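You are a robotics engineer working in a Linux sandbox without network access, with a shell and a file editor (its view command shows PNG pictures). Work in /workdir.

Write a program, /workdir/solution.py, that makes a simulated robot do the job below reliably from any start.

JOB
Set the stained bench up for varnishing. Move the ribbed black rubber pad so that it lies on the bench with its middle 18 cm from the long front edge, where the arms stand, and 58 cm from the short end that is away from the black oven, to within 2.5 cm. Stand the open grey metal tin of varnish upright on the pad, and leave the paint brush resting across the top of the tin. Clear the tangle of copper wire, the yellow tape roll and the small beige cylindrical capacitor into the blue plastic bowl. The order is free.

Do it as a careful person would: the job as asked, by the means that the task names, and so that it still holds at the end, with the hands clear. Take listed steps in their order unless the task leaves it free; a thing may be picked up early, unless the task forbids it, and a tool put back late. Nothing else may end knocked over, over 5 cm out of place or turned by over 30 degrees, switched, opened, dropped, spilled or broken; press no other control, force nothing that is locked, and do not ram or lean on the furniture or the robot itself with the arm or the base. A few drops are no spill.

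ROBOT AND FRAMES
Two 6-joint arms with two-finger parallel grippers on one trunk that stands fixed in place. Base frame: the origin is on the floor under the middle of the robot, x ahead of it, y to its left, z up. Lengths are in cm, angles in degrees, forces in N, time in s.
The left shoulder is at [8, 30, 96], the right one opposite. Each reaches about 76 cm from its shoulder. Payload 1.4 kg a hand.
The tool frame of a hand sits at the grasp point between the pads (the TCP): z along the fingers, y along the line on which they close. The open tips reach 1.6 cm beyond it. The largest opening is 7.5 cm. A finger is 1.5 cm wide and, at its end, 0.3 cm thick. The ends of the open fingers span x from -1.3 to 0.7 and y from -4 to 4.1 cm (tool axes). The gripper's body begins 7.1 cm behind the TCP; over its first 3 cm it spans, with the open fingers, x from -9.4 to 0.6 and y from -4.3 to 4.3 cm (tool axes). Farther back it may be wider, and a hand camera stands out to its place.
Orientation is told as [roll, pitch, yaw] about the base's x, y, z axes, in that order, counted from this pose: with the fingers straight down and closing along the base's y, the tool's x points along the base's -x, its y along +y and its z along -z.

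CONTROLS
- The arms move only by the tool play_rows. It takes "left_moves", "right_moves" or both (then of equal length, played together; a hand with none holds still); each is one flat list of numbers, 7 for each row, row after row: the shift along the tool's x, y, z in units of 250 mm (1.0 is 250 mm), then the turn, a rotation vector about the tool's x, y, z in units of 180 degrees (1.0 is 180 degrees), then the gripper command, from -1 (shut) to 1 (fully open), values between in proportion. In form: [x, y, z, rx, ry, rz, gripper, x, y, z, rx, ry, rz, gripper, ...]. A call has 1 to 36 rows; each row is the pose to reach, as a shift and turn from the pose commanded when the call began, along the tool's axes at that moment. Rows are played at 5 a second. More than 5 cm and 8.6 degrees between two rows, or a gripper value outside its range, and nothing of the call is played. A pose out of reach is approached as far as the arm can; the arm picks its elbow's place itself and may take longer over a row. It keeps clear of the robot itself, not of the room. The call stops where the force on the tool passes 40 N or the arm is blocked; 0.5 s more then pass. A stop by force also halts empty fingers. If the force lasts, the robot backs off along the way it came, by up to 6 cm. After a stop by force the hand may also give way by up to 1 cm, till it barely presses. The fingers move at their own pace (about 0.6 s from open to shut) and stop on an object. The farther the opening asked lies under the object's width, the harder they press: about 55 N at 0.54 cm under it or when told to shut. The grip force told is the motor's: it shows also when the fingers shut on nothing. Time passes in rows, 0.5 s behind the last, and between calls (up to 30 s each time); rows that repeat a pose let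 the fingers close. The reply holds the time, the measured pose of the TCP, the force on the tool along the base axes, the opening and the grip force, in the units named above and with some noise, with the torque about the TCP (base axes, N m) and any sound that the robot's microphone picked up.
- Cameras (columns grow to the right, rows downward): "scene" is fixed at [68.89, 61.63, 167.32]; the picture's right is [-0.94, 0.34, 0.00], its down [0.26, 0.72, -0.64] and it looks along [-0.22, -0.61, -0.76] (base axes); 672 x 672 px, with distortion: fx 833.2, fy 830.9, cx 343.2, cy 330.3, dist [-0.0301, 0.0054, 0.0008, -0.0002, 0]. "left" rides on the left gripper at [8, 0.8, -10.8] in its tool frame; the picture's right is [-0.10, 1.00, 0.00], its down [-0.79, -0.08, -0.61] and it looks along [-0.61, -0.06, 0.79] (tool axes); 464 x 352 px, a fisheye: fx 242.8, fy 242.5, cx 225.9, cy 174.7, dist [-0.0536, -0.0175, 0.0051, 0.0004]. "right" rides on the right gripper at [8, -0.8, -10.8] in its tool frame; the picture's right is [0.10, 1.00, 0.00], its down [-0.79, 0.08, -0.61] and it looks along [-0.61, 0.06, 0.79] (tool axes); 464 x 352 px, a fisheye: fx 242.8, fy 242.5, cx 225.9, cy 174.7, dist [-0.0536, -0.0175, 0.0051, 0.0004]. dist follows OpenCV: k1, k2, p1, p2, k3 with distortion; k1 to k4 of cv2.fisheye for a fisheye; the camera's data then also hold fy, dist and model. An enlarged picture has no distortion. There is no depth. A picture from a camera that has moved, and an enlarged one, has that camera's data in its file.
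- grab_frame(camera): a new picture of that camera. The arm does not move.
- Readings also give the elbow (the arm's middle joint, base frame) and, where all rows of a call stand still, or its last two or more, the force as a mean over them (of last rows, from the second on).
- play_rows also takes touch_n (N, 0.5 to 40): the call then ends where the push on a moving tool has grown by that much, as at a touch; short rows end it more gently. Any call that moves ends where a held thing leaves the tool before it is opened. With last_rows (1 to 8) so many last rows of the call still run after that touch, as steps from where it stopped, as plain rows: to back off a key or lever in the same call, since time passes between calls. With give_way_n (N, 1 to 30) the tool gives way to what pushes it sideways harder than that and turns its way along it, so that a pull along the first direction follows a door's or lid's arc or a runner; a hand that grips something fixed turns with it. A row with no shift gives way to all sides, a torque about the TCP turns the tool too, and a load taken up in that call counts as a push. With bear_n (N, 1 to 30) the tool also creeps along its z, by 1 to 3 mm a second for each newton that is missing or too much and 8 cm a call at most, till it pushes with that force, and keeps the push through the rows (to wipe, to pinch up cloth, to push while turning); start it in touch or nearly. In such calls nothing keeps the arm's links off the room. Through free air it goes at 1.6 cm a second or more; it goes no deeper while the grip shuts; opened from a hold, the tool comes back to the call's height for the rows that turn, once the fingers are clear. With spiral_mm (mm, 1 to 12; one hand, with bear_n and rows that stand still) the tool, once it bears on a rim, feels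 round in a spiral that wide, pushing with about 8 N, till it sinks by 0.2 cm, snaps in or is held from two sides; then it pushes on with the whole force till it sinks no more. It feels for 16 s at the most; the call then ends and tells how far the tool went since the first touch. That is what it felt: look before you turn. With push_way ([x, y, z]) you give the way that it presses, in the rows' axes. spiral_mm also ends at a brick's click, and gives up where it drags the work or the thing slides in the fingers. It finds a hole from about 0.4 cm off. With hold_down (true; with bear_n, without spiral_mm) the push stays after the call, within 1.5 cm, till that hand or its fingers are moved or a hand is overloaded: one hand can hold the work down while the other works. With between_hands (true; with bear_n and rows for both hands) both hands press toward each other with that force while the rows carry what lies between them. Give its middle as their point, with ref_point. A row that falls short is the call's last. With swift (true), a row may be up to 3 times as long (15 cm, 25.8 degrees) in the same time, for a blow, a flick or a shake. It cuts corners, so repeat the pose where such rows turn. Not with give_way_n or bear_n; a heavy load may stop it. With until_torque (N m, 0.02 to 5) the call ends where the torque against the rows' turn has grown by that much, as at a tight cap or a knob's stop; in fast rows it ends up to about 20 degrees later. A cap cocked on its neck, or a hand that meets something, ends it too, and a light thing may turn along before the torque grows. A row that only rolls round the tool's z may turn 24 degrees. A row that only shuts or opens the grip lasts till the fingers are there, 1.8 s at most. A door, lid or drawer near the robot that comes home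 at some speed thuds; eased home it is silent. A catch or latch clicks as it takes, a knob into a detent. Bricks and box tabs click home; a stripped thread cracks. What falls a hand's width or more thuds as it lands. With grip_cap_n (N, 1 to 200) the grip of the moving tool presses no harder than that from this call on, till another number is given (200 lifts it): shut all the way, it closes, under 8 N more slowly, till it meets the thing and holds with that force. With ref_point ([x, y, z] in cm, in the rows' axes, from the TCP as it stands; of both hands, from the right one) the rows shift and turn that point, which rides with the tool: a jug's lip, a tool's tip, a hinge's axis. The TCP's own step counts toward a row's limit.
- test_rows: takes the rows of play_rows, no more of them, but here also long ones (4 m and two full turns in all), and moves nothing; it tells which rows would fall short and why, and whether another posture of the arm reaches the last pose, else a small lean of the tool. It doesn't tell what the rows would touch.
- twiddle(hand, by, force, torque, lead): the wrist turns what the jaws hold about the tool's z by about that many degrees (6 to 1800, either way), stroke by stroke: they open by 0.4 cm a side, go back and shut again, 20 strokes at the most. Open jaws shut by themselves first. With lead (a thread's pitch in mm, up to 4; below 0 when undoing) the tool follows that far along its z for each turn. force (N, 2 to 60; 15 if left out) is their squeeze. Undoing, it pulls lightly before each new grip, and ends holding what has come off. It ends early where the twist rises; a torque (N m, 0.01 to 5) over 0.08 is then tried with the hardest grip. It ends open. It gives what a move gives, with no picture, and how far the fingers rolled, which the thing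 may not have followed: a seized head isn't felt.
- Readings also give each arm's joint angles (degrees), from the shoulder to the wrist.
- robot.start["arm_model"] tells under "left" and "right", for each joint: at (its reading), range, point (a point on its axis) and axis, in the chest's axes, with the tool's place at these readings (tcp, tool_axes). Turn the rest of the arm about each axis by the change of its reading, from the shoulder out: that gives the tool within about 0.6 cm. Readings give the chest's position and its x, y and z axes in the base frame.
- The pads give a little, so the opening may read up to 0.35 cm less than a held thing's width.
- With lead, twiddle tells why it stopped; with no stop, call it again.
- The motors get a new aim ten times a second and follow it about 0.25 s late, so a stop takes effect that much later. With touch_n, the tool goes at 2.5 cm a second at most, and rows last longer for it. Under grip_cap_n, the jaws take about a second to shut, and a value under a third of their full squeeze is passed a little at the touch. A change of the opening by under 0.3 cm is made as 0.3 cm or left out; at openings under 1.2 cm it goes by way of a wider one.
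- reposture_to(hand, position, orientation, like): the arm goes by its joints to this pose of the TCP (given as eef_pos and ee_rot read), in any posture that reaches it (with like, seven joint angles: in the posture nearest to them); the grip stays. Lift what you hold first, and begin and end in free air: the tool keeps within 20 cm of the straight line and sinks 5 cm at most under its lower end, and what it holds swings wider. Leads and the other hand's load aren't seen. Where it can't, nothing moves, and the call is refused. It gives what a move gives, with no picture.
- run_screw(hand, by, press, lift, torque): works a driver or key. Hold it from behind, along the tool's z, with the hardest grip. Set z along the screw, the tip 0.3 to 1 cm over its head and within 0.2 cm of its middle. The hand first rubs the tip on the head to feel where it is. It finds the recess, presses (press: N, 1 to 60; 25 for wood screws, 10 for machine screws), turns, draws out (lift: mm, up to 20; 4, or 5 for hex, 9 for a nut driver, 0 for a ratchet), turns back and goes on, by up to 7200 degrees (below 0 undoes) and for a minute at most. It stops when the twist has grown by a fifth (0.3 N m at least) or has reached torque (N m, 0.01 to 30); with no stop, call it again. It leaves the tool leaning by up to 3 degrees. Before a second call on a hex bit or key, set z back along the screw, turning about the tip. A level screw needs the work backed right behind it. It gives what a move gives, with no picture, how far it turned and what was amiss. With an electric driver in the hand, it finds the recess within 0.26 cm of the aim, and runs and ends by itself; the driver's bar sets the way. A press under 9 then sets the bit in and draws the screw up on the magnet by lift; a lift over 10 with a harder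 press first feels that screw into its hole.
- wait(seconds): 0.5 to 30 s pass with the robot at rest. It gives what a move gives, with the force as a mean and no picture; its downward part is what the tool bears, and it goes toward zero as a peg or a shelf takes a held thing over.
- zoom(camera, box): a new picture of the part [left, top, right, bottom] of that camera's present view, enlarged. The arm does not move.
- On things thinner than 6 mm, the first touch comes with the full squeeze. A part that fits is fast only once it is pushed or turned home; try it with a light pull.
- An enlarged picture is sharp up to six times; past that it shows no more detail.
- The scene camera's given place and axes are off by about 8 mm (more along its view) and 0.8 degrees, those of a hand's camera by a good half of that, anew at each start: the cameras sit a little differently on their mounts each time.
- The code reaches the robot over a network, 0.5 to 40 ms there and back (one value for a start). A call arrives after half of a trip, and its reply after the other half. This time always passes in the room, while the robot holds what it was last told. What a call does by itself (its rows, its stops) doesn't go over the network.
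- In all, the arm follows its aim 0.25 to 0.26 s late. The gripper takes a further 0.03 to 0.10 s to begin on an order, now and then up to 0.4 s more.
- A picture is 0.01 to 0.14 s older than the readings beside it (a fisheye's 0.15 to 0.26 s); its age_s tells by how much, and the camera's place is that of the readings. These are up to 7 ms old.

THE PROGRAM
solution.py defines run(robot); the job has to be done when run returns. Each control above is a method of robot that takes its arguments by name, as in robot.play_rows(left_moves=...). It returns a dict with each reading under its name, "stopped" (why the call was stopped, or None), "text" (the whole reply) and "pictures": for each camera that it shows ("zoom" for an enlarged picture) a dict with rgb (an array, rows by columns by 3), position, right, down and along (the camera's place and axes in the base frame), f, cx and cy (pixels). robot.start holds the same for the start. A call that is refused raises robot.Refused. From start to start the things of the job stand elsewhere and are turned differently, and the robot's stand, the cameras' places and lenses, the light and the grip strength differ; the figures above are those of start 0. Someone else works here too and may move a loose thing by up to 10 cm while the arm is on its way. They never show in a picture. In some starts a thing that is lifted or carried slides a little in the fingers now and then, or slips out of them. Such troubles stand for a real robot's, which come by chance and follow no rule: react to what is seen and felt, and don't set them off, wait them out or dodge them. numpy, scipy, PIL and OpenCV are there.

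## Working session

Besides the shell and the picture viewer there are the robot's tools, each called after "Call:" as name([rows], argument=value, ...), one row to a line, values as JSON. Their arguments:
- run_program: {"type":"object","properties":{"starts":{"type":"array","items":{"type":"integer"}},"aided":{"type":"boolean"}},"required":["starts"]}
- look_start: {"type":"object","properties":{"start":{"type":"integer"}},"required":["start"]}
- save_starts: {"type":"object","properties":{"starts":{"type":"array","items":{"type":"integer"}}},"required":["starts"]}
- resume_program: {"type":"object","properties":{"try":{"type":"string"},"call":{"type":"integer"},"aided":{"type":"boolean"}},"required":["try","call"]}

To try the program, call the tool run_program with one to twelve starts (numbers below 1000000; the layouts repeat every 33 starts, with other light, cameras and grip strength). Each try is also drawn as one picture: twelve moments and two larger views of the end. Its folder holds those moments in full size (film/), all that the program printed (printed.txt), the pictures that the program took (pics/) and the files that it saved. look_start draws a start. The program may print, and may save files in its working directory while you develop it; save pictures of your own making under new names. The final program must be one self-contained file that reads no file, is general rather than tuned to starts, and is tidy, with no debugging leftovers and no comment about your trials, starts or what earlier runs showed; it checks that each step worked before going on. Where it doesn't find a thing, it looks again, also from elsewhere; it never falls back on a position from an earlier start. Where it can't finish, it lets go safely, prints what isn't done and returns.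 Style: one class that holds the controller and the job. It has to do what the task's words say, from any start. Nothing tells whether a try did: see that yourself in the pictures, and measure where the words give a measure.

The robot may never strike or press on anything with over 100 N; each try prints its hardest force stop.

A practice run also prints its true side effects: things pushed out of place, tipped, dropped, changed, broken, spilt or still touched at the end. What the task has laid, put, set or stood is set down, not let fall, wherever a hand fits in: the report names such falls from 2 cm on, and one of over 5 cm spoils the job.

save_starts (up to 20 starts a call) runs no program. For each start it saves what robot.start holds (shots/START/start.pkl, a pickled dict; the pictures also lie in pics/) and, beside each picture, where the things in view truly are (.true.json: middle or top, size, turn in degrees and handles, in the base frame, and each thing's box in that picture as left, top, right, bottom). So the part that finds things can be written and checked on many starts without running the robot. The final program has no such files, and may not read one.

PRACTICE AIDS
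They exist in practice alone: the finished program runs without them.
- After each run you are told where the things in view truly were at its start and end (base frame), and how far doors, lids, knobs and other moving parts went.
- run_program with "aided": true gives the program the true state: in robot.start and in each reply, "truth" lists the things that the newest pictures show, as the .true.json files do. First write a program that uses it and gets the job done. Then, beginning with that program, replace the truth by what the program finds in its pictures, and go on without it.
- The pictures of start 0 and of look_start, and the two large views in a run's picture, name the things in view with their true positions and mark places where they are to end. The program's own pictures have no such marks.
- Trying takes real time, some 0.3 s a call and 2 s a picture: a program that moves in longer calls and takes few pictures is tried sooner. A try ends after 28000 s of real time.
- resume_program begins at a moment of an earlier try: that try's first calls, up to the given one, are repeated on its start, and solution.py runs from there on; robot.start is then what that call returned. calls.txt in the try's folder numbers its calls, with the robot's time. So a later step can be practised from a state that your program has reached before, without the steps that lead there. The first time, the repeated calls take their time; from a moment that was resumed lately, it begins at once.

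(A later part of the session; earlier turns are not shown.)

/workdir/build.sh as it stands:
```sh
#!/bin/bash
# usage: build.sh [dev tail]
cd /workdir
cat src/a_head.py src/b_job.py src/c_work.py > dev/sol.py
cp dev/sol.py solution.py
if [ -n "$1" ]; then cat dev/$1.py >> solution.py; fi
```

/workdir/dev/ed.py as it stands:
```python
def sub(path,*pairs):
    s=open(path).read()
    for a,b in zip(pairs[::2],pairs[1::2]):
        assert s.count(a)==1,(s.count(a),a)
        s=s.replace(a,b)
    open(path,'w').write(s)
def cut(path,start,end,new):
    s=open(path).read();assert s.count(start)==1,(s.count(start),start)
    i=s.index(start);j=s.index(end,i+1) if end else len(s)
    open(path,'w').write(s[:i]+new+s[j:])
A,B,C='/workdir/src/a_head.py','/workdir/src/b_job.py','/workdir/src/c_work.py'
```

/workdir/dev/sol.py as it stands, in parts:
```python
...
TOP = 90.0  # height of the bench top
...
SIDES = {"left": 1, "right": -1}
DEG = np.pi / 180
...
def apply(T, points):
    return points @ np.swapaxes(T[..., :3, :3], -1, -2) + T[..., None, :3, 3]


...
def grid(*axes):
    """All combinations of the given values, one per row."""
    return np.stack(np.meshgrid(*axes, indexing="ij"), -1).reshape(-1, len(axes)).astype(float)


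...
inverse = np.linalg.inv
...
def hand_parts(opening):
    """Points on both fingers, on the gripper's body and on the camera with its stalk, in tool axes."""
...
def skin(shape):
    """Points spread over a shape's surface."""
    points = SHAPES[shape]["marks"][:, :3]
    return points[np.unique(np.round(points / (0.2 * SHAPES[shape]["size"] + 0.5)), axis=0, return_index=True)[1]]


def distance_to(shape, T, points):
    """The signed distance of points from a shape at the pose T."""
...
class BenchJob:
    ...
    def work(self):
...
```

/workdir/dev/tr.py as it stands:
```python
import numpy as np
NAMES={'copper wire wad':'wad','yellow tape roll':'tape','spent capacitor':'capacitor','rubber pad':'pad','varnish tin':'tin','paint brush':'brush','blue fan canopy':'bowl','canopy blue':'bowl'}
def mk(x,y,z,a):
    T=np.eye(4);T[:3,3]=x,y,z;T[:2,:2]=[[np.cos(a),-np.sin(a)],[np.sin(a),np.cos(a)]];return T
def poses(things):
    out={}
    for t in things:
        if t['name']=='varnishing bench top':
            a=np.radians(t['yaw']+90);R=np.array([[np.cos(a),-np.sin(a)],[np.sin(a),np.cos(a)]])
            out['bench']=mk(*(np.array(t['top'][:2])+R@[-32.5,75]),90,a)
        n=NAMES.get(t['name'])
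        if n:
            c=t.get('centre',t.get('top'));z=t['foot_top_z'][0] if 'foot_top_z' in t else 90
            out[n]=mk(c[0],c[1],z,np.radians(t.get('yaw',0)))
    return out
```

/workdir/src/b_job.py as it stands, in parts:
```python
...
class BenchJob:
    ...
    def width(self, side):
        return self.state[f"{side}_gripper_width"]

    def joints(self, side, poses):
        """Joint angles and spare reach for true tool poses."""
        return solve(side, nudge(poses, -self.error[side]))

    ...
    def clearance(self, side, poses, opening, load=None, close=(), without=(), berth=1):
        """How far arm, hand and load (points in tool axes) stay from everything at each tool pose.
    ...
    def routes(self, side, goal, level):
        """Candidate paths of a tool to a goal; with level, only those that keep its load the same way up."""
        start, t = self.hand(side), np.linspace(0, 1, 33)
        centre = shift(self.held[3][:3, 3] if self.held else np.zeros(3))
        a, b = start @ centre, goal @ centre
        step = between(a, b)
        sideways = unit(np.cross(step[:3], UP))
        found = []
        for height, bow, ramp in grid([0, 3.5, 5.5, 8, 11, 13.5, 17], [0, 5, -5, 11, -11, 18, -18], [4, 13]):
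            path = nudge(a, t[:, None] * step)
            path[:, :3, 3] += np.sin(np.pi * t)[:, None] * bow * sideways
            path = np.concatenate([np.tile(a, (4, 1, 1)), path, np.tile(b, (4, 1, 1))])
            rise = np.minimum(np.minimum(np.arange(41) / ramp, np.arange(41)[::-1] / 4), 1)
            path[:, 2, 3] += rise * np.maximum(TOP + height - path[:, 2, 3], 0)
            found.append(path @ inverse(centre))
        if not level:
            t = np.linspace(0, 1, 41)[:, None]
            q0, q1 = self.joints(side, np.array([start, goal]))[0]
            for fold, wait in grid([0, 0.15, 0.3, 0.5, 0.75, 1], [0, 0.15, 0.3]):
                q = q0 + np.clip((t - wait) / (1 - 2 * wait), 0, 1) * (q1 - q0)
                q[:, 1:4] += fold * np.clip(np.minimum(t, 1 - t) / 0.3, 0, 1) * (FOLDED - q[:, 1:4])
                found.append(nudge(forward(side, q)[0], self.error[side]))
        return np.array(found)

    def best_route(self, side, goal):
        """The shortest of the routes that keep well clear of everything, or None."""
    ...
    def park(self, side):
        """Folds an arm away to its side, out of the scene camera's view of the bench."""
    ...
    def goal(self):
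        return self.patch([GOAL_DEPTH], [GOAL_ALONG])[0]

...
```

```bash
cd /workdir && cat > dev/t51.py <<'E'
import sys;sys.path.insert(0,'/workdir/dev')
from sim import *
class S(Sim):
    def travel(s,side,goal):
        for o in set(SIDES)-{side}: s.park(o)
        r=s.best_route(side,goal)
        pts=np.vstack(list(hand_parts(s.width(side)))+([apply(s.held[3],skin(s.held[2]))] if s.held else []))
        if 'tin' in s.things:
            D=distance_to(*s.things['tin'],apply(r,pts));d=D.min(1)
            if d.min()<2.5:
                print('held',s.held and s.held[1],'tin',s.things['tin'][1][:3,3],'goal',goal[:3,3]);print(d);print(r[:,2,3]);print(apply(r,pts)[d.argmin(),D[d.argmin()].argmin()],pts[D[d.argmin()].argmin()])
                print(s.clearance(side,r,s.width(side),apply(s.held[3],skin(s.held[2])) if s.held else None))
        super().travel(side,goal)
S(int(sys.argv[1])).work()
E
(OMP_NUM_THREADS=1 python3 dev/t51.py 18 > /tmp/a18.txt &  OMP_NUM_THREADS=1 python3 dev/t51.py 12 > /tmp/a12.txt; wait); cat /tmp/a18.txt /tmp/a12.txt
```

```text
held brush tin [ 47.8 -33.   91.4] goal [ 48.  -33.  103.8]
[20.1 20.1 20.1 20.1 20.1 19.7 19.5 18.9 18.1 17.4 16.7 16.1 15.6 15.1 14.5 14.  13.5 13.  12.5 11.9 11.4 10.7 10.   9.3  8.4  7.4  6.3  5.2  4.   2.9  2.   1.8  2.3  2.7  2.8  3.   3.5  3.5  3.5
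  3.5  3.5]
[ 94.4  94.4  94.4  94.4  94.4  94.6  94.9  95.2  95.5  95.8  96.1  96.4  96.7  97.   97.3  97.6  97.9  98.2  98.5  98.8  99.1  99.3  99.6  99.9 100.2 100.5 100.8 101.1 101.4 101.7 102.  102.3 102.6
 102.9 103.2 103.5 103.8 103.8 103.8 103.8 103.8]
[ 46.4 -28.9 100.7] [ 0.6 -2.8  1.6]
[2.7 2.7 2.7 2.7 2.7 3.  3.3 3.6 3.9 4.2 4.5 4.8 5.1 5.4 5.7 6.  6.3 6.6 6.9 7.1 7.4 7.7 8.  8.3 8.4 7.4 6.3 5.2 4.  2.9 2.  1.8 2.3 2.7 2.8 3.  3.5 3.5 3.5 3.5 3.5]
The bench is set up for varnishing.
held None tin [60.2 23.5 90. ] goal [76.2 12.4 97.1]
[50.5 50.5 50.5 50.5 50.5 50.5 50.5 50.5 50.5 50.5 50.5 50.5 50.5 48.6 46.6 44.7 42.9 41.  39.3 37.7 36.1 34.8 32.9 31.1 29.5 28.1 27.1 26.3 26.  23.1 20.6 17.6 14.1 11.4  9.4  8.   6.8  5.7  3.2
  1.5  1.7]
[107.3 107.3 107.3 107.3 107.3 107.3 107.3 107.3 107.3 107.3 107.3 107.3 107.3 107.3 107.4 107.4 107.5 107.5 107.7 107.8 107.9 108.1 108.4 108.6 108.9 109.3 109.7 110.1 110.6 111.8 112.5 112.8 112.7
 112.1 111.1 109.6 107.8 105.6 103.  100.2  97.1]
[64.7 19.4 97.5] [-8.8  5.4 -5.4]
[15.5 15.5 15.5 15.5 15.5 15.5 15.5 15.5 15.5 15.5 15.5 15.5 15.5 15.6 15.7 15.6 15.5 15.5 15.5 15.5 15.5 15.5 15.6 15.7 15.9 16.  16.3 16.5 16.9 17.9 18.5 18.7 14.1 11.4  9.4  8.   6.8  5.7  3.2
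  1.3  1.3]
held None tin [60.2 23.5 90. ] goal [75.4 12.  97.1]
[2.1 2.1 2.1 2.1 2.1 2.1 2.1 2.1 2.1 2.1 2.1 2.1 2.1 2.1 2.  2.  2.  1.9 1.9 1.8 1.8 1.7 1.7 1.6 1.6 1.6 1.5 1.5 1.5 1.5 1.5 1.5 1.5 1.5 1.5 1.5 1.5 1.5 1.5 1.5 1.5]
[98.2 98.2 98.2 98.2 98.2 98.2 98.2 98.2 98.2 98.2 98.2 98.2 98.2 98.1 98.1 98.  98.  97.9 97.8 97.8 97.7 97.6 97.6 97.5 97.4 97.3 97.3 97.2 97.1 97.1 97.1 97.1 97.1 97.1 97.1 97.1 97.1 97.1 97.1
 97.1 97.1]
[63.4 18.5 96.3] [-9.7  4.5 -8.5]
[1.8 1.8 1.8 1.8 1.8 1.8 1.8 1.8 1.8 1.8 1.8 1.8 1.8 1.8 1.7 1.7 1.7 1.6 1.6 1.5 1.5 1.4 1.4 1.3 1.3 1.3 1.2 1.2 1.2 1.2 1.2 1.2 1.2 1.2 1.2 1.2 1.2 1.2 1.2 1.2 1.2]
held None tin [60.2 23.5 90. ] goal [74.  11.2 97.2]
[2.2 2.2 2.2 2.2 2.2 2.2 2.2 2.2 2.2 2.2 2.2 2.2 2.2 2.1 2.1 2.  2.  2.  1.9 1.9 1.9 1.8 1.8 1.7 1.7 1.6 1.6 1.5 1.4 1.4 1.4 1.4 1.4 1.4 1.4 1.4 1.4 1.4 1.4 1.4 1.4]
[98.2 98.2 98.2 98.2 98.2 98.2 98.2 98.2 98.2 98.2 98.2 98.2 98.2 98.2 98.1 98.  98.  97.9 97.9 97.8 97.7 97.7 97.6 97.5 97.5 97.4 97.3 97.3 97.2 97.2 97.2 97.2 97.2 97.2 97.2 97.2 97.2 97.2 97.2
 97.2 97.2]
[62.  17.9 97.4] [-9.7  4.5 -8.5]
[1.9 1.9 1.9 1.9 1.9 1.9 1.9 1.9 1.9 1.9 1.9 1.9 1.9 1.8 1.8 1.7 1.7 1.7 1.6 1.6 1.6 1.5 1.5 1.4 1.4 1.3 1.3 1.2 1.1 1.1 1.1 1.1 1.1 1.1 1.1 1.1 1.1 1.1 1.1 1.1 1.1]
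held None tin [60.2 23.5 90. ] goal [73.1 10.8 97.2]
[2.7 2.7 2.7 2.7 2.7 2.7 2.7 2.7 2.7 2.7 2.7 2.7 2.7 2.6 2.5 2.4 2.3 2.2 2.1 2.  2.  1.9 1.8 1.8 1.7 1.6 1.6 1.5 1.5 1.5 1.5 1.5 1.5 1.5 1.5 1.5 1.5 1.5 1.5 1.5 1.5]
[98.3 98.3 98.3 98.3 98.3 98.3 98.3 98.3 98.3 98.3 98.3 98.3 98.3 98.2 98.1 98.1 98.  97.9 97.9 97.8 97.7 97.7 97.6 97.5 97.5 97.4 97.3 97.3 97.2 97.2 97.2 97.2 97.2 97.2 97.2 97.2 97.2 97.2 97.2
 97.2 97.2]
[61.2 17.6 97.4] [-9.7  4.5 -8.5]
[2.4 2.4 2.4 2.4 2.4 2.4 2.4 2.4 2.4 2.4 2.4 2.4 2.4 2.3 2.2 2.1 2.  1.9 1.8 1.7 1.7 1.6 1.5 1.5 1.4 1.3 1.3 1.2 1.2 1.2 1.2 1.2 1.2 1.2 1.2 1.2 1.2 1.2 1.2 1.2 1.2]
held pad tin [60.2 23.5 90. ] goal [52.3  7.  94.7]
[ 2.2  2.2  2.2  2.2  2.2  2.7  3.3  3.8  4.4  4.9  5.5  6.   6.5  7.   7.4  7.8  8.2  8.5  8.9  9.2  9.4  9.7  9.9 10.  10.1 10.1 10.1 10.1 10.1 10.1 10.  10.  10.  10.   9.8  9.5  9.2  9.2  9.2
  9.2  9.2]
[94.2 94.2 94.2 94.2 94.2 94.3 94.3 94.3 94.3 94.3 94.3 94.3 94.4 94.4 94.4 94.4 94.4 94.4 94.5 94.5 94.5 94.5 94.5 94.5 94.6 94.6 94.6 94.6 94.6 94.6 94.7 94.7 94.7 94.7 94.7 94.7 94.7 94.7 94.7
 94.7 94.7]
[62.1 17.1 97.9] [ 0.7  5.4 -6.4]
[2.2 2.2 2.2 2.2 2.2 2.7 2.8 2.8 2.8 2.8 2.8 2.8 2.9 2.9 2.9 2.9 2.9 2.9 3.  3.  3.  3.  3.  3.  3.1 3.1 3.1 3.1 3.1 3.1 3.1 3.2 3.2 3.2 3.2 3.2 3.2 3.2 3.2 3.2 3.2]
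held brush tin [57.8  7.  91.4] goal [ 51.9   8.  103.8]
[18.  18.1 18.2 18.3 18.4 17.8 17.2 16.7 16.2 15.7 15.3 15.  14.6 14.3 13.6 12.9 12.2 11.5 10.7  9.8  8.9  8.   7.1  6.2  5.4  4.6  3.9  3.3  2.8  2.5  2.6  2.6  2.5  2.4  2.7  3.1  3.4  3.4  3.4
  3.4  3.4]
[ 94.4  95.   95.7  96.3  97.   97.8  98.6  99.3 100.  100.7 101.3 101.9 102.4 102.9 102.9 102.9 102.9 102.9 102.9 102.9 102.9 102.9 102.9 102.9 102.9 102.9 102.9 102.9 102.9 102.9 102.9 102.9 102.9
 102.9 103.2 103.5 103.8 103.8 103.8 103.8 103.8]
[ 53.3   9.2 101.3] [ 0.6 -1.3  1.6]
[ 2.7  3.4  4.   4.7  5.4  6.2  7.   7.7  8.4  9.1  9.7 10.3 10.8 11.2 11.2 11.2 11.2 11.2 10.7  9.8  8.9  8.   7.1  6.2  5.4  4.6  3.9  3.3  2.8  2.5  2.6  2.6  2.5  2.4  2.7  3.1  3.4  3.4  3.4
  3.4  3.4]
The bench is set up for varnishing.
```

```bash
cd /workdir && python3 - <<'E'
import sys;sys.path.insert(0,'dev')
from ed import *
sub(B,'''        for height, bow, ramp in grid([0, 3.5, 5.5, 8, 11, 13.5, 17], [0, 5, -5, 11, -11, 18, -18], [4, 13]):
''','''        for height, bow, ramp in grid([0, 3.5, 5.5, 8, 12, 14, 17], [0, 5, -5, 11, -11, 18, -18], [4, 13, 24]):
''','''            found.append(path @ inverse(centre))
''','''            found += [path @ inverse(centre)] if ramp == 4 or rise.any() else []
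''','''            rise = np.minimum(np.minimum(np.arange(41) / ramp, np.arange(41)[::-1] / 4), 1)
            path[:, 2, 3] += rise * np.maximum(TOP + height - path[:, 2, 3], 0)
''','''            share = np.minimum(np.minimum(np.arange(41) / ramp, np.arange(41)[::-1] / 4), 1)
            rise = share * np.maximum(TOP + height - path[:, 2, 3], 0)
            path[:, 2, 3] += rise
''')
E
./build.sh && time ROUTES=1 OMP_NUM_THREADS=1 python3 dev/sim.py "[0,18,12,14,3,8,17,27]" | cut -c1-260
```

```text
 0  36s R(pad up3: ) | R(tin up4: pad 1.9) | R(bru up12: )
18  40s R(pad up6: bow 1.9) | R(tin up4: pad 2.0) | R(bru up12: tin 1.8)
12  69s R(-: tin 0.8) | DRAW pad [-6.8 -2.3] | R(pad up3: ) | R(tin up4: pad 2.1) | R(bru up12: )
14  57s R(-: bow 1.9) | R(pad up6: tin 2.0) | R(tin up4: pad 2.0) | R(bru up12: )
 3  45s R(pad up3: ) | R(tin up4: pad 2.4) | R(bru up12: )
 8  48s R(pad up3: ) | R(tin up4: bru 1.9,pad 2.2) | R(bru up12: )
17  42s R(pad up3: ) | R(tin up4: pad 1.9) | R(bru up12: )
27  46s R(pad up3: ) | R(tin up4: pad 2.0) | R(bru up12: )
real	3m19.727s
user	6m14.339s
sys	0m5.452s
```

```bash
cd /workdir && cat > dev/t52.py <<'E'
import sys;sys.path.insert(0,'/workdir/dev')
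from sim import *
class S(Sim):
    def travel(s,side,goal):
        if s.held and s.held[1]=='brush':
            P=s.routes(side,goal,True);q,sp=s.joints(side,P)
            load=apply(s.held[3],skin(s.held[2]))
            room=s.clearance(side,P.reshape(-1,4,4),s.width(side),load).reshape(-1,41)
            print(side,P[0,0,:3,3],P[0,-1,:3,3],q[0,0]/DEG,q[0,-1]/DEG,sp[0,[0,-1]])
            for i in np.argsort(-room[:,8:].min(1))[:60:4]: print(i,P[i,:,2,3].max().round(1),room[i,8:].min().round(1),sp[i].min().round(1),q[i,sp[i].argmin()]/DEG)
        super().travel(side,goal)
S(int(sys.argv[1])).work()
E
OMP_NUM_THREADS=1 python3 dev/t52.py 18
```

```text
right [61.4 -3.3 94.4] [ 48.  -33.  103.8] [28.  59.1 30.  50.  11.3 13.7] [ -7.3   5.7  91.   42.6 -12.2 -12.8] [ 0.5 11.3]
96 105.9 3.5 -0.3 [28.  65.1 13.8 60.3 11.3 13.7]
100 105.9 3.5 -5.0 [28.  56.2 13.8 69.1 11.3 13.7]
104 105.9 3.5 -4.3 [14.6 55.9 13.8 68.2  2.4  3.6]
108 105.9 3.5 -0.3 [28.  65.1 13.8 60.3 11.3 13.7]
112 108.9 3.5 -6.7 [28.  53.8 13.8 71.6 11.3 13.7]
116 108.9 3.5 -1.4 [28.  62.6 13.8 62.8 11.3 13.7]
120 108.9 3.5 -0.5 [28.  64.6 13.8 60.8 11.3 13.7]
123 108.9 3.5 -0.5 [28.  64.6 13.8 60.8 11.3 13.7]
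91 105.9 3.5 -5.0 [28.  56.2 13.8 69.1 11.3 13.7]
95 105.9 3.5 -1.0 [28.  63.5 13.8 61.9 11.3 13.7]
131 108.9 3.5 -10.1 [ 7.2 56.2 13.8 68.  -2.5 -1.8]
88 103.9 3.4 -7.4 [ 7.2 60.2 13.8 64.  -2.5 -1.8]
76 103.9 3.4 -3.9 [28.  57.9 13.8 67.4 11.3 13.7]
73 103.9 3.4 -3.9 [28.  57.9 13.8 67.4 11.3 13.7]
87 103.9 3.4 -0.1 [28.  65.4 13.8 60.  11.3 13.7]
The bench is set up for varnishing.
```

```bash
cd /workdir && python3 - <<'E'
import sys;sys.path.insert(0,'dev')
from ed import *
sub(B,'''            share = np.minimum(np.minimum(np.arange(41) / ramp, np.arange(41)[::-1] / 4), 1)
''','''            share = np.interp(np.arange(41), [max(0, ramp - 17), ramp, 36, 40], [0, 1, 1, 0])
''','[4, 13, 24]):','[4, 13, 25]):')
E
./build.sh && time ROUTES=1 OMP_NUM_THREADS=1 python3 dev/sim.py "[0,18,14,5,31,7]" | cut -c1-260; sed -n 246,345p src/b_job.py
```

```text
 0  32s R(pad up3: ) | R(tin up4: pad 2.0) | R(bru up12: )
18  36s R(pad up6: bow 1.9) | R(tin up4: pad 2.1) | R(bru up12: )
14  55s R(-: bow 1.9) | R(pad up6: tin 2.0) | R(tin up4: pad 2.1) | R(bru up12: )
 5  51s R(pad up3: ) | R(tin up4: pad 2.2) | R(bru up12: )
31  54s R(tap: pad 2.0) | R(pad up3: ) | R(tin up4: pad 2.0) | R(bru up12: )
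 7  45s R(wad: bow 2.5) | DRAW pad [-5.7  0.7] | R(pad up3: ) | R(tin up4: pad 2.2) | R(bru up12: )
    def patch(self, depths, lengths):
        """The points of the bench top at these distances from its front edge and from its free end."""
        return apply(self.bench, grid(depths, lengths, [0]) * [1, self.way, 1])

    def bench_points(self, spacing, margin=0.0):
        return self.patch(np.arange(-margin, BENCH_DEPTH, spacing), np.arange(-margin, self.length + margin, spacing))

    def prepare(self, view):
        """Marks where the robot is in a view's way, and tells its colours relative to the bench's wood."""
        own = view.get("side")
        view["free"] = np.full(view["colours"].shape[:2], np.inf, np.float32)
        for side in [own] if own else SIDES:
            parts = [apply(self.hand(side), part) for part in hand_parts(self.width(side))[:3 if own else 4]]
            places = forward(side, self.joints(side, self.hand(side))[0])[1]
            parts += [] if own else [np.vstack(places[i:i + 2, None] + r * unit(CUBE)) for i, r in enumerate((5, 5, 8))]
            for part in parts:
                cover(view, part, 0, 0.25 if own else 1.5)
        if own:
            view["rays"] = rays(view, pixel_grid(view)).astype(np.float32)
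            view["free"][view["rays"][..., 2] < np.cos(54 * DEG)] = 0
        colours = view["colours"][3::6, 3::6]
        directions = view["sparse rays"] = rays(view, pixel_grid(view, 6))
        bare = self.on_top(on_bench(view["pose"], directions)) & (directions @ view["pose"][2, :3] < -0.15)
        bare &= self.among(view)["free"][3::6, 3::6] == np.inf
        colours = colours[bare] if bare.sum() > 40 else colours.reshape(-1, 3)
        colours = colours[np.argsort(colours[:, 0])][len(colours) * 5 // 10:len(colours) * 9 // 10]
        view["colours"] -= np.median(colours, axis=0)
        return view

    def oven_range(self, view):
        """How far off each pixel of a view shows the oven."""
        if not self.measured:
            return np.inf
        eye = view["pose"][:3, 3]
        ends = self.from_oven(np.vstack([eye, eye + view["sparse rays"].reshape(-1, 3) @ view["pose"][:3, :3].T]))
        crossings = (OVEN[0] + np.array([[[-1]], [[1]]]) * (OVEN[1] + 0.7) - ends[0]) / (ends[1:] - ends[0] + 1e-9)
        first, last = crossings.min(0).max(1), crossings.max(0).min(1)
        ranges = np.float32(np.where((0 < first) & (first < last), first, np.inf)).reshape(view["sparse rays"].shape[:2])
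        return cv2.resize(ranges, view["free"].shape[::-1], interpolation=cv2.INTER_NEAREST)

    def among(self, view, *but):
        """The view with the oven and the known things, but for the named ones, marked as being in the way."""
        view = dict(view, free=np.minimum(view["free"], self.oven_range(view)))
        things = dict(self.things)
        if self.held:
            side, name, shape, pose = self.held
            things[name] = shape, self.hand(side) @ pose
        for name, (shape, pose) in things.items():
            if name not in but:
                points = apply(pose, skin(shape))
                cover(view, points, norm(points.mean(0) - view["pose"][:3, 3]) - 1, 0.3)
        return view

    def scene_look(self, points=None, tiles=1):
        """A scene picture; with points, an enlarged one of them, pieced together from tiles x tiles parts."""
        plain = dict(self.cameras["scene"], pose=self.scene_pose)
        size, boxes = len(plain["colours"]), []
        if points is not None:
            pixels = np.clip(project(plain, points), 0, size)
            span = np.clip(np.ptp(pixels, axis=0).max(), tiles * size / 5, size) // tiles
            corner = np.clip((pixels.min(0) + pixels.max(0) - span * tiles) / 2, 0, size - span * tiles) // 1
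            boxes = [np.r_[at, at + span].astype(int).tolist() for at in corner + span * grid(*[range(tiles)] * 2)]
        parts = [make_view(self.robot.zoom(camera="scene", box=box)["pictures"]["zoom"]) for box in boxes]
        if len(parts) == 1:
            view = parts[0]
        else:
            view = make_view(self.robot.grab_frame(camera="scene")["pictures"]["scene"])
            view = pieced_together(view, parts, corner, size / span, size * tiles) if parts else view
        return self.prepare(dict(view, pose=self.scene_pose))

    def hand_look(self, side):
        """A picture from a hand, placed on the map; that also tells where the hand truly is."""
        self.state = self.robot.wait(seconds=0.5)
        view = make_view(self.robot.grab_frame(camera=side)["pictures"][side])
        view = self.prepare(dict(view, pose=self.hand(side) @ self.mount[side], side=side, reading=self.reading(side)))
        self.register(view, side)
        if "links" not in view:
            self.register_by_things(view, side)
        return view

    def make_map(self, view):
        """Keeps the pattern of the bare bench top from a scene view."""
        view = self.among(view)
        wood = cv2.resize(likeness(view["colours"][::4, ::4], PAINT_INDEX["wood"]), view["free"].shape[::-1])
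        bare = (view["free"] == np.inf) & (cv2.blur(wood, (151, 151)) > 0.2)
        self.map = {key: view[key] for key in ("pose", "model", "dist", "f", "c")}
        self.map.update(pattern=blur(pattern(view), 1.0), bare=np.uint8(bare))

    def matches(self, view, reach):
        """Spots of the map, and the pixels near their expected ones at which a hand's view shows them."""
        ground = on_bench(view["pose"], view["rays"])
        pixels = project(self.map, ground).astype(np.float32)
        expected = cv2.remap(self.map["pattern"], cv2.resize(pixels, None, fx=2, fy=2), None, cv2.INTER_LINEAR)
        expected = cv2.resize(expected, None, fx=0.5, fy=0.5, interpolation=cv2.INTER_AREA)
        free = view["free"] == np.inf
        valid = free & (cv2.remap(self.map["bare"], pixels, None, cv2.INTER_NEAREST) > 0) & self.on_top(ground, 0.5)
        valid &= view["rays"] @ view["pose"][2, :3] < -0.2
        spots, found = patch_matches(band_pass(expected, valid, 0.9, 5), band_pass(pattern(view), free, 0.9, 5),
                                     valid, reach)
        return ground[spots[:, 1], spots[:, 0]], found
real	2m21.471s
user	4m26.901s
sys	0m3.071s
```

```bash
cd /workdir && sed -n 393,663p src/a_head.py; python3 -m pyflakes dev/sol.py 2>&1 | head; awk 'length>120{print FILENAME": "FNR": "length}' src/*.py; grep -n '"fit"\|'"'fit'" dev/dbg.py dev/rec.py
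```

```text
def make_view(picture):
    """A picture with its lens and its camera's pose."""
    pose = shift(picture["position"])
    axes = np.array([picture["right"], picture["down"], picture["along"]], float).T
    pose[:3, :3] = Rotation.from_matrix(axes).as_matrix()
    return dict(colours=tones(np.asarray(picture["rgb"])), pose=pose, model=picture.get("model"),
                dist=picture.get("dist"), f=np.array([picture["f"], picture.get("fy", picture["f"])]),
                c=np.array([picture["cx"], picture["cy"]]), cache={})


def lens_matrix(view):
    return np.array([[view["f"][0], 0, view["c"][0]], [0, view["f"][1], view["c"][1]], [0, 0, 1]])


def pieced_together(plain, parts, corner, zoom, size):
    """One enlarged view of a plain picture, from the given corner on, made sharp by enlarged parts of it."""
    view = dict(plain, model=None, dist=None, f=plain["f"] * zoom, c=(plain["c"] - corner) * zoom)
    maps = cv2.initUndistortRectifyMap(lens_matrix(plain), plain["dist"], None, lens_matrix(view), (size, size),
                                       cv2.CV_16SC2)
    view["colours"] = cv2.remap(plain["colours"], *maps, cv2.INTER_LINEAR, borderMode=cv2.BORDER_REPLICATE)
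    for part in parts:
        warp = (lens_matrix(view) @ inverse(lens_matrix(part)))[:2]
        left, top = np.clip(warp[:, 2], 0, size - 1).astype(int)
        right, bottom = (warp @ [*part["colours"].shape[1::-1], 1]).astype(int) + 1
        window = view["colours"][top:bottom, left:right]
        warp[:, 2] -= left, top
        inside = cv2.warpAffine(np.ones_like(part["colours"][..., 0]), warp, window.shape[1::-1]) > 0.999
        piece = cv2.warpAffine(part["colours"], warp, window.shape[1::-1])[inside]
        window[inside] = piece - np.median((piece - window[inside])[::11], axis=0)
    return view


def lens(view, points):
    """The pixels of points that are given in the camera's axes."""
    k, flat = view["dist"], points[..., :2]
    if view["model"] == "fisheye":
        radius = norm(flat) + 1e-9
        angle = np.minimum(np.arctan2(radius, points[..., 2]), 1.35)
        flat = flat * (angle * np.polyval([*k[::-1], 1], angle ** 2) / radius)[..., None]
    else:
        flat = flat / np.maximum(points[..., 2:], 0.5)
        if view["model"] == "radial":
            square = np.minimum(norm(flat) ** 2, 1.5)[..., None]
            skew = np.array([k[3], k[2]])
            flat = flat * (np.polyval([k[4], k[1], k[0], 1], square) + 2 * (flat @ skew)[..., None]) + skew * square
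    return flat * view["f"] + view["c"]


def project(view, points):
    return lens(view, (points - view["pose"][:3, 3]) @ view["pose"][:3, :3])


def rays(view, pixels):
    """The directions of pixels in the camera's axes."""
    undistort = cv2.fisheye.undistortPoints if view["model"] == "fisheye" else cv2.undistortPoints
    flat = undistort(np.reshape(pixels, (-1, 1, 2)).astype(float), lens_matrix(view), view["dist"])[:, 0]
    return unit(np.c_[flat, np.ones(len(flat))]).reshape(np.shape(pixels)[:-1] + (3,))


def on_bench(pose, directions):
    """Where directions from a camera meet the plane of the bench top."""
    directions = directions @ pose[:3, :3].T
    return pose[:3, 3] + directions * ((TOP - pose[2, 3]) / np.minimum(directions[..., 2:], -1e-3))


def pixel_grid(view, step=1):
    rows, columns = (np.arange(step // 2, count, step, np.float32) for count in view["colours"].shape[:2])
    return np.stack(np.meshgrid(columns, rows), -1)


def sample(image, pixels, mode=cv2.INTER_LINEAR):
    """The image's values at any array of pixels; zero outside it."""
    flat = np.float32(pixels).reshape(-1, 2)
    count = len(flat)
    flat = np.concatenate([flat, np.zeros((2048 - count % 2048, 2), np.float32)]).reshape(-1, 2048, 2)
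    values = cv2.remap(image, flat, None, mode).reshape((-1,) + image.shape[2:])
    return values[:count].reshape(pixels.shape[:-1] + image.shape[2:])


def blur(image, sigma):
    return cv2.GaussianBlur(image, (0, 0), sigma)


def band_pass(image, valid, fine, coarse):
    valid = valid.astype(np.float32)
    low, high = (blur(image * valid, s) / (blur(valid, s) + 1e-4) for s in (coarse, fine))
    return (high - low) * valid


def cover(view, points, distance, margin):
    """Notes that the view ends at that distance within margin cm of the hull of the points."""
    local = apply(inverse(view["pose"]), points)
    local = local[local[:, 2] > 0.2 * norm(local)]
    if len(local):
        pixels = lens(view, local[:, None] + margin * unit(CUBE[1::3])).reshape(-1, 2)
        hull = cv2.convexHull(np.clip(pixels, -9999, 9999).astype(np.int32))
        inside = cv2.fillConvexPoly(np.zeros(view["free"].shape, np.uint8), hull, 1) > 0
        view["free"][inside] = np.minimum(view["free"][inside], distance)


def patch_matches(expected, image, valid, reach, half=11):
    """Distinct spots of the expected picture, and where within reach pixels the image shows each of them."""
    usable = cv2.erode(np.pad(valid[half:-half, half:-half], half).astype(np.uint8), np.ones((half + 4,) * 2))
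    corners = cv2.goodFeaturesToTrack(expected, 220, 0.002, 10, mask=usable, blockSize=7)
    padded, window = np.pad(image, reach + half), 2 * (reach + half) + 1
    spots, found = [], []
    for x, y in [] if corners is None else corners[:, 0].astype(int):
        patch = expected[y - half:y + half + 1, x - half:x + half + 1]
        rating = cv2.matchTemplate(padded[y:y + window, x:x + window], patch, cv2.TM_CCOEFF_NORMED)
        _, best, _, (i, j) = cv2.minMaxLoc(rating)
        if best > 0.6 and 0 < i < 2 * reach and 0 < j < 2 * reach:
            before, after = np.array([[rating[j, i - 1], rating[j - 1, i]], [rating[j, i + 1], rating[j + 1, i]]])
            spots.append((x, y))
            found.append((before - after) / (2 * (before + after - 2 * best) - 1e-9) + (x + i - reach, y + j - reach))
    return np.array(spots, int).reshape(-1, 2), np.array(found).reshape(-1, 2)


def pattern(view):
    """The grey picture in which stains and grain show best."""
    return np.log(np.exp(view["colours"] @ np.float32([1, -0.13, -0.07])) + 0.08)


def tones(rgb):
    """Log brightness, log red/green and log green/blue of each pixel."""
    red, green, blue = cv2.split(np.log(rgb.astype(np.float32) + 8))
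    return cv2.merge([(red + green + blue) / 3, red - green, green - blue])


def likeness(colours, paint):
    """How well colours suit a paint (given by its index), from 0 to 1."""
    channels = zip(np.moveaxis(colours, -1, 0), PAINT_LOW[paint].T, PAINT_HIGH[paint].T, PAINT_SLACK)
    return np.exp(-sum(((np.clip(value, low, high) - value) / slack) ** 2 for value, low, high, slack in channels))


def tangle(view):
    """How much each spot looks like a tangle of copper wire: reddish, with thin light and dark lines."""
    if "tangle" not in view["cache"]:
        light, kernel = view["colours"][..., 0], cv2.getStructuringElement(cv2.MORPH_ELLIPSE, (7, 7))
        ridges = blur(cv2.morphologyEx(light, cv2.MORPH_TOPHAT, kernel), 3)
        ridges *= blur(cv2.morphologyEx(light, cv2.MORPH_BLACKHAT, kernel), 3)
        ridges = np.clip((np.sqrt(np.abs(ridges)) - 0.05) / 0.15, 0, 1.3)
        reddish = np.vstack([likeness(strip, PAINT_INDEX["copper"]) for strip in batches(view["colours"], 100)])
        view["cache"]["tangle"] = ridges * np.clip(1.6 * blur(reddish, 2.5), 0, 1)
    return view["cache"]["tangle"]


def greenish(view):
    """How plainly each spot is greener than the wood."""
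    if "greenish" not in view["cache"]:
        view["cache"]["greenish"] = np.clip((blur(view["colours"] @ np.float32([0, -1, 1]), 1.5) - 0.005) / 0.02, 0, 1)
    return view["cache"]["greenish"]


def evidence(shape, poses, view, spread, stride=1):
    """For each pose of a shape: the share of its marks that a view confirms, and the share that it can see."""
    rows = SHAPES[shape]["marks"][::stride]
    points, tangents, normals, others = rows[:, :12].reshape(-1, 4, 3).transpose(1, 0, 2)
    paint, kind = rows[:, 12].astype(int), rows[:, 13]
    local = np.float32(inverse(view["pose"]) @ poses)
    eye = -np.einsum("nji,nj->ni", local[:, :3, :3], local[:, :3, 3])
    front, other = (eye @ n.T > np.sum(n * points, 1) for n in (normals, others))
    active = (front != other) | (front & (kind == CREASE)) | (kind == FACE)
    i, j = np.nonzero(active)
    sight = points[j] - eye[i]
    distance = norm(sight)
    across = unit(np.cross(tangents[j], sight))
    across *= (np.sign(np.sum(across * normals[j], 1)) * (kind[j] != FACE)
               * np.maximum(spread, 1.2 * distance / np.float32(view["f"][0])))[:, None]
    sight, across = (np.einsum("nij,nj->ni", local[i, :3, :3], v) for v in (sight, across))
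    inner, outer = lens(view, sight - across), lens(view, sight + across)
    seen = np.minimum(*(sample(view["free"], p, cv2.INTER_NEAREST) for p in (inner, outer))) > distance
    if shape == "wad":
        value = sample(tangle(view), inner) - sample(tangle(view), outer)
    else:
        inside, outside = sample(view["colours"], inner), sample(view["colours"], outer)
        contrast = norm((inside - outside) * np.float32([1, 2, 2]))
        value = likeness(inside, paint[j]) * np.where(kind[j] == FACE, 0.7, contrast / (contrast + 0.12))
        if shape in THINGS["capacitor"]:  # it has nearly the wood's colour, but is greener and darker
            lighter = (kind[j] == OUTLINE) & (inside[:, 0] > np.maximum(outside[:, 0], -0.3))
            value *= (0.55 + 0.65 * sample(greenish(view), inner)) * (1 - 0.7 * lighter)
    count = active.sum(1) + 1e-6
    return np.bincount(i, value * seen, len(poses)) / count, np.bincount(i, seen, len(poses)) / count


def score(shape, poses, views, spread, stride=1, needed=0.6):
    """How well the views bear out each pose of a shape. Sharp views count most, and a pose loses where less than the
    needed share of it is in view."""
    if len(poses) > 500 * stride:
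        return np.concatenate([score(shape, part, views, spread, stride, needed) for part in batches(poses, 400 * stride)])
    spread = max(spread, 0.45) if shape == "wad" else spread
    confirmed = seen = best = 0
    for view in views:
        sharpness = view["f"][0] / norm(poses[:, :3, 3] - view["pose"][:3, 3]) / (20 if shape == "wad" else 12)
        weight = np.minimum(sharpness, 2.5 if shape in THINGS["capacitor"] else 1) ** 2
        share, visible = evidence(shape, poses, view, spread, stride)
        confirmed, seen = confirmed + weight * share, seen + weight * visible
        best = np.maximum(best, weight * (visible > 0))
    return confirmed / np.maximum(seen, needed * best + 0.05)


def refine(shape, pose, views, scatter, rng, pull=0.0, pivot=None, needed=0.6):
    """The best pose near the given one, and its score. scatter tells how far each of the six freedoms may go; the
    shape turns about its origin, or about the pivot."""
    pivot = shift(pose[:3, 3] if pivot is None else pivot)
    rest = inverse(pivot) @ pose
    scatter = np.array(scatter, float)
    mean, cover = np.zeros(6), np.eye(6)
    reach = min(scatter[:3].max(), 1.5 * SHAPES[shape]["step"])
    for spread in np.maximum(reach * 0.75 ** np.arange(12), 0.1):
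        draws = np.vstack([mean, rng.multivariate_normal(mean, cover, 160)])
        rating = score(shape, nudge(pivot, draws * scatter) @ rest, views, spread, 1, needed)
        best = draws[np.argsort(pull * np.sum(draws ** 2, 1) - rating)[:20]]
        cover = 0.7 * (best - mean).T @ (best - mean) / len(best) + 0.15 * cover + 1e-5 * np.eye(6)
        mean = best.mean(0)
    pose = nudge(pivot, mean * scatter) @ rest
    return pose, score(shape, pose[None], views, 0.14, 1, needed)[0]


def scrap_in_bowl(view, bowl):
    """The names of the scrap whose colours a view shows through the mouth of a bowl at that pose."""
    mouth = grid(*[np.arange(-6.5, 6.6, 0.1)] * 2, [BOWL_INSIDE[-1][1]])
    pixels = project(view, apply(bowl, mouth))
    colours = sample(view["colours"], pixels)
    inside = (norm(mouth[:, :2]) < 6.5) & (sample(view["free"], pixels, cv2.INTER_NEAREST) > 0)
    names = []
    for name, paint, area in (("tape", "yellow", 0.8), ("wad", "copper", 0.3), ("capacitor", "shaded beige", 0.8)):
        spots = np.uint8(inside & (likeness(colours, PAINT_INDEX[paint]) > 0.6)).reshape(131, 131)
        if cv2.morphologyEx(spots, cv2.MORPH_OPEN, np.ones((3, 3) if name == "wad" else (6, 6))).sum() > 100 * area:
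            names.append(name)
    return names


def top_outline(view, cell=0.25):
    """A view in the plane of the bench top: its wooden points; some of all its points and whether they are black; the
    border of the wood, with the outward normal and whether that points away from the camera (no side face shows there)."""
    plan = np.stack(np.meshgrid(np.arange(-20, 120, cell), np.arange(-90, 140, cell), [TOP]), -1)[:, :, 0]
    pixels = np.vstack([np.float32(project(view, strip)) for strip in batches(plan, 50)])
    colours = blur(sample(view["colours"], pixels), 0.8)
    seen = sample(view["free"], pixels, cv2.INTER_NEAREST) > 0
    seen &= view["pose"][2, 3] - TOP > 0.35 * norm(plan - view["pose"][:3, 3])
    wood = cv2.morphologyEx(np.uint8(seen & (likeness(colours, PAINT_INDEX["wood"]) > 0.5)), cv2.MORPH_OPEN,
                            np.ones((3, 3)))
    contours = sorted(cv2.findContours(wood, cv2.RETR_EXTERNAL, cv2.CHAIN_APPROX_NONE)[0], key=cv2.contourArea)
    contours = [c for c in contours[-3 if "side" in view else -1:] if cv2.contourArea(c) * cell ** 2 > 100]
    wood = cv2.drawContours(0 * wood, contours, -1, 1, cv2.FILLED)
    normals = -unit(np.stack(np.gradient(blur(np.float32(wood), 3))[::-1], -1))
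    border = (wood > cv2.erode(wood, np.ones((3, 3)))) & (cv2.erode(np.uint8(seen), np.ones((7, 7))) > 0)
    points, normals = plan[border, :2] + 1.6 * cell * normals[border], normals[border]  # blur eats into the wood
    dark = likeness(colours[seen][::13], PAINT_INDEX["black"]) > 0.5
    behind = np.sum((points - view["pose"][:2, 3]) * normals, 1) > 2
    return plan[wood > 0, :2], plan[seen, :2][::13], dark, points, normals, behind


def straight_edge(points, normals, way, slack):
    """The longest straight line through edge points whose outward normal is within slack of the direction way."""
    best = np.zeros(len(points), bool)
    for angle in way + np.arange(-slack, slack + 1e-6, 0.5 * DEG):
        normal = np.array([np.cos(angle), np.sin(angle)])
        suits, offsets = normals @ normal > 0.9, points @ normal
        if suits.sum() > best.sum():
            counts, bounds = np.histogram(offsets[suits], np.arange(-200, 200, 0.3))
            near = suits & (np.abs(offsets - bounds[np.argmax(np.convolve(counts, [1, 1, 1], "same"))] - 0.15) < 0.45)
            best = near if near.sum() > best.sum() else best
    return points[best]


def line_normal(points):
    """The normal of the line through the points, on the side of the base's x axis."""
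    normal = np.linalg.svd(points - points.mean(0), full_matrices=False)[2][1]
    return normal * np.sign(normal[0])
python3.13: No module named pyflakes
src/a_head.py: 138: 124
src/a_head.py: 294: 123
src/a_head.py: 297: 143
src/a_head.py: 303: 121
src/a_head.py: 582: 123
src/a_head.py: 628: 123
src/b_job.py: 136: 123
src/b_job.py: 283: 121
src/b_job.py: 528: 121
src/c_work.py: 93: 121
src/c_work.py: 102: 123
src/c_work.py: 241: 121
src/c_work.py: 353: 122
src/c_work.py: 357: 122
dev/dbg.py:68:            print(s.n(),'look',side,'cam',v['pose'][:3,3].round(),'%d/%d'%v.get('fit',(0,0)),'' if 'links' in v else 'NOT REGISTERED','err',e[:3],e[3:]/DEG);return v
```

```bash
cd /workdir && cat dev/dbg.py && cat dev/rec.py && python3 - <<'E'
import ast,re
src=open('/workdir/dev/sol.py').read()
t=ast.parse(src)
names=set()
for n in ast.walk(t):
    if isinstance(n,(ast.FunctionDef,)): names.add(n.name)
for n in t.body:
    if isinstance(n,ast.Assign):
        for x in ast.walk(n):
            if isinstance(x,ast.Name) and isinstance(x.ctx,ast.Store): names.add(x.id)
for a in re.findall(r'self\.(\w+)',src): names.add(a)
print([n for n in names if len(re.findall(r'\b'+n+r'\b',src))<2])
for f in ast.walk(t):
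    if isinstance(f,ast.FunctionDef):
        st={x.id for x in ast.walk(f) if isinstance(x,ast.Name) and isinstance(x.ctx,ast.Store)}|{a.arg for a in f.args.args}
        ld={x.id for x in ast.walk(f) if isinstance(x,ast.Name) and isinstance(x.ctx,ast.Load)}
        u=st-ld-{'_','self'}
        if u: print(f.name,u)
E
for f in a_head b_job c_work; do awk 'length>120{print FILENAME": "FNR": "$0}' src/$f.py; done
```

```text
import numpy as np,time
def wrap(G):
    globals().update(G)
    class Dbg(G['BenchJob']):
        def main(s):
            s.work()
        def attempt(s,step):
            def f():
                try: step()
                except RuntimeError: print(s.n(),end=' ');raise
                except Exception:
                    import traceback,sys;traceback.print_exc(file=sys.stdout);raise
            return super().attempt(f)
        def best_stroke(s,*a):
            r=super().best_stroke(*a)
            print(s.n(),'STROKE',a,'%.1f'%r[0],r[1] and ((inverse(s.things[a[0]][1])@r[2]@[0,-2.4*np.sign(r[2][2,1]),1.6,1])[:2],'lean %.0f spare %.1f'%(np.arccos(-r[2][2,2])/DEG,s.joints(r[1],r[2])[1])));return r
        def survey(s):
            super().survey();s.report()
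        def terr(s,n):
            T=s.robot.truth
            return (s.things[n][1]-T[n])[:3,3] if n in T and n in s.things else ''
        def unchanged(s,views,name,place):
            s.main_name=name;r=super().unchanged(views,name,place);s.main_name=0;return r
        main_name=0
        def track(s,name,views):
            r=super().track(name,views)
            if s.main_name in(0,name) or (r or 0)>2: print(s.n(),'track',name,r if r is None else '%.2f'%r,'%.2f'%s.lastm,'terr',s.terr(name))
            return r
        def look_in_bowl(s):
            r=super().look_in_bowl();print(s.n(),'in bowl',r);return r
        def inspect(s):
            print(s.n(),'INSPECT');super().inspect();s.report()
        def fit(s,*a):
            r=super().fit(*a)
            if a[-1]==0.6: s.lastm=r[1]
            return r
        def fit_held(s,v):
            a=s.held[3];r=super().fit_held(v);d=between(a,s.held[3]);print(s.n(),'fit_held',r,d[:3],d[3:]/DEG);return r
        def plan(s,name,site,without=()):
            t=time.process_time();r=super().plan(name,site,without);x=''
            if np.isfinite(r[0]):
                sh,P=s.things[name];g=grips(sh)[0][r[2]];T=P@g;q,sp=s.joints(r[1],T);x='%.1f %s at %s lean %.0f q %s spare %.1f'%(r[0],r[1],g[:3,3],np.arccos(-T[2,2])/DEG,(q/DEG).round(),sp)
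            print(s.n(),'PLAN',name,site['on'],without,x,'%.1fs'%(time.process_time()-t));return r
        def best_place(s,side,name,shape,inside,width,site,without=()):
            r=super().best_place(side,name,shape,inside,width,site,without)
            if s.held and r[1] is not None:
                T=r[1]@inverse(inside);print(s.n(),'place %.1f'%r[0],apply(r[1],skin(shape)).mean(0),'lean %.0f tilt %.0f'%(np.arccos(-T[2,2])/DEG,tilt(r[1])/DEG),'low %.1f'%(apply(r[1],skin(shape))[:,2].min()),'room %.1f'%s.clearance(side,T[None],min(7.5,width+1.6),close=('bench',))[0])
            return r
        def settle(s,side,target,tol,rounds=8):
            n=len(s.robot.log);m0=between(s.hand(side),target);super().settle(side,target,tol,rounds);m=between(s.hand(side),target)
            print('     settle',m0[:3],'->',m[:3],'%.1f deg'%(norm(m[3:])/DEG),len(s.robot.log)-n,'trim',s.trim[side][:3],'F',s.state[side+'_ft_force'],'w',s.width(side))
        def n(s): return '#%d'%(len(s.robot.log)-1)
        def report(s):
            T=s.robot.truth
            if 'bench' in T:
                g=apply(T['bench'],np.array([[18,-58,0.]]))[0];print('goal err',s.goal()-g,'length %.1f'%s.length)
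            for n in THINGS:
                if n not in s.things: print('  ',n,'cleared' if n in s.cleared else 'MISSING');continue
                sh,P=s.things[n]
                if n in T: print('  ',sh,(P-T[n])[:3,3],'%.0f'%((heading(P)-heading(T[n]))/DEG%360) if SHAPES[sh]['turns'] else '')
        def fit_bench(s,views):
            r=super().fit_bench(views);T=s.robot.truth
            if 'bench' in T:
                d=inverse(T['bench'])@s.bench;print(s.n(),'bench',r,s.way,'front %.1f end %.1f ang %.1f oven %.1f'%(d[0,3]+50*np.sin(heading(d)),d[1,3],heading(d)/DEG,s.length-d[1,3]))
            return r
        def hand_look(s,side):
            v=super().hand_look(side);e=s.error[side]
            print(s.n(),'look',side,'cam',v['pose'][:3,3].round(),'%d/%d'%v.get('fit',(0,0)),'' if 'links' in v else 'NOT REGISTERED','err',e[:3],e[3:]/DEG);return v
        def register_by_things(s,v,side):
            e=s.error[side];super().register_by_things(v,side);print('     by things',(s.error[side]-e)[:3])
        def fit_mount_(s,v):
            r=super().fit_mount(v);d=between(inverse(s.mount[v['side']]),inverse(r[1]));print('   mount',v['side'],'%.2f'%r[0],d[:3],d[3:]/DEG);return r
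        def search(s,name,views,*a,**k):
            t=time.process_time();r=super().search(name,views,*a,**k)
            if not a: print(s.n(),'search',name,'%.2f'%r[0],r[1],None if r[2] is None else r[2][:3,3],'%.1fs'%(time.process_time()-t))
            return r
    return Dbg


import sys, pickle, time, traceback
sys.path.insert(0, '/workdir/dev')
import tr
np.set_printoptions(precision=2, suppress=True, linewidth=200)


class Rec:
    def __init__(s, robot):
        s.robot, s.start, s.Refused, s.log = robot, robot.start, robot.Refused, [('start', {}, robot.start)]
        s.truth = tr.poses(robot.start.get('truth', []))

    def __getattr__(s, n):
        def call(**k):
            r = getattr(s.robot, n)(**k)
            s.log.append((n, k, r))
            s.truth.update(tr.poses(r.get('truth', [])))
            return r
        return call


def run(robot):
    R = Rec(robot)
    real = sys.stdout
    sys.stdout = open('out.txt', 'w', buffering=1)
    t = time.process_time()
    try:
        import dbg
        J = dbg.wrap(globals())(R)
        J.main()
    except Exception:
        traceback.print_exc(file=sys.stdout)
        print(traceback.format_exc()[-600:], file=real)
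    finally:
        pickle.dump(R.log, open('log.pkl', 'wb'))
        print('cpu %.0f calls %d' % (time.process_time() - t, len(R.log)))
        sys.stdout = real
        lines = [l[:110] for l in open('out.txt') if 'Setback' in l or 'Not done' in l or 'is set up' in l or l.startswith('cpu') or 'Error' in l]
        print(''.join(lines if len(lines) < 9 else lines[:5] + ['...\n'] + lines[-3:]))
['__init__', 'tilt', 'run']
survey {'attempt'}
credit {'shape'}
clear_for_stroke {'touch'}
places {'inside', 'shape'}
places {'inside', 'shape'}
src/a_head.py: 138: LINK_POINTS = np.array([(0, 1, 0, 0), (0, 0.75, 0.25, 0), (0, 0.5, 0.5, 0), (0, 0.25, 0.75, 0), (0, 0, 1, 0), (0, 0, 0, 1)])
src/a_head.py: 294:     "bowl": dict(marks=lathe(BOWL_SIDE, 36, "blue"), turns=0, step=1.2, sure=0.5, shell=np.add(BOWL_INSIDE, [0.1, -0.12])),
src/a_head.py: 297:     "pad": dict(marks=np.vstack([slab(both_sides(PAD_OUTLINE), 0.4, 0.9, "black"), faces(grid([-4, -2, 0, 2, 4], [-1.5, 1.5], [1]), "black")]),
src/a_head.py: 303:                                    marks(grid([5.8], range(-2, 3), [1.6]), (0, 1, 0), (-1, 0, 0), UP, "bristle", CREASE),
src/a_head.py: 582:         return np.concatenate([score(shape, part, views, spread, stride, needed) for part in batches(poses, 400 * stride)])
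src/a_head.py: 628:     border of the wood, with the outward normal and whether that points away from the camera (no side face shows there)."""
src/b_job.py: 136:                        (links[..., 2] - TOP).min(1) - LINK_RADIUS, self.from_furniture(links).min(1) - LINK_RADIUS - 1], 0)
src/b_job.py: 283:         ranges = np.float32(np.where((0 < first) & (first < last), first, np.inf)).reshape(view["sparse rays"].shape[:2])
src/b_job.py: 528:             if carrier in self.things and name not in ("bowl", "pad", carrier) and (carrier == "pad" or name == "brush"):
src/c_work.py: 93:         """The cheapest of a site's places for a thing that sits like that in the hand: its cost and the thing's pose."""
src/c_work.py: 102:             costs = self.effort(side, places @ inverse(inside), costs, min(OPEN, width + 1.6), site["back"], site["steep"],
src/c_work.py: 241:         if moved is None and not self.unchanged([self.scene_look(around(target(0)[:3, 3], 14))], name, target(0)[:3, 3]):
src/c_work.py: 353:                     plans.append((costs[best], side, touch[best], pull * (4.3 if behind[best] or name != "pad" else 1.5)))
src/c_work.py: 357:         """Brings a flat thing within reach of a grip. The fingertip slides on it, so this takes several quick strokes."""
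```

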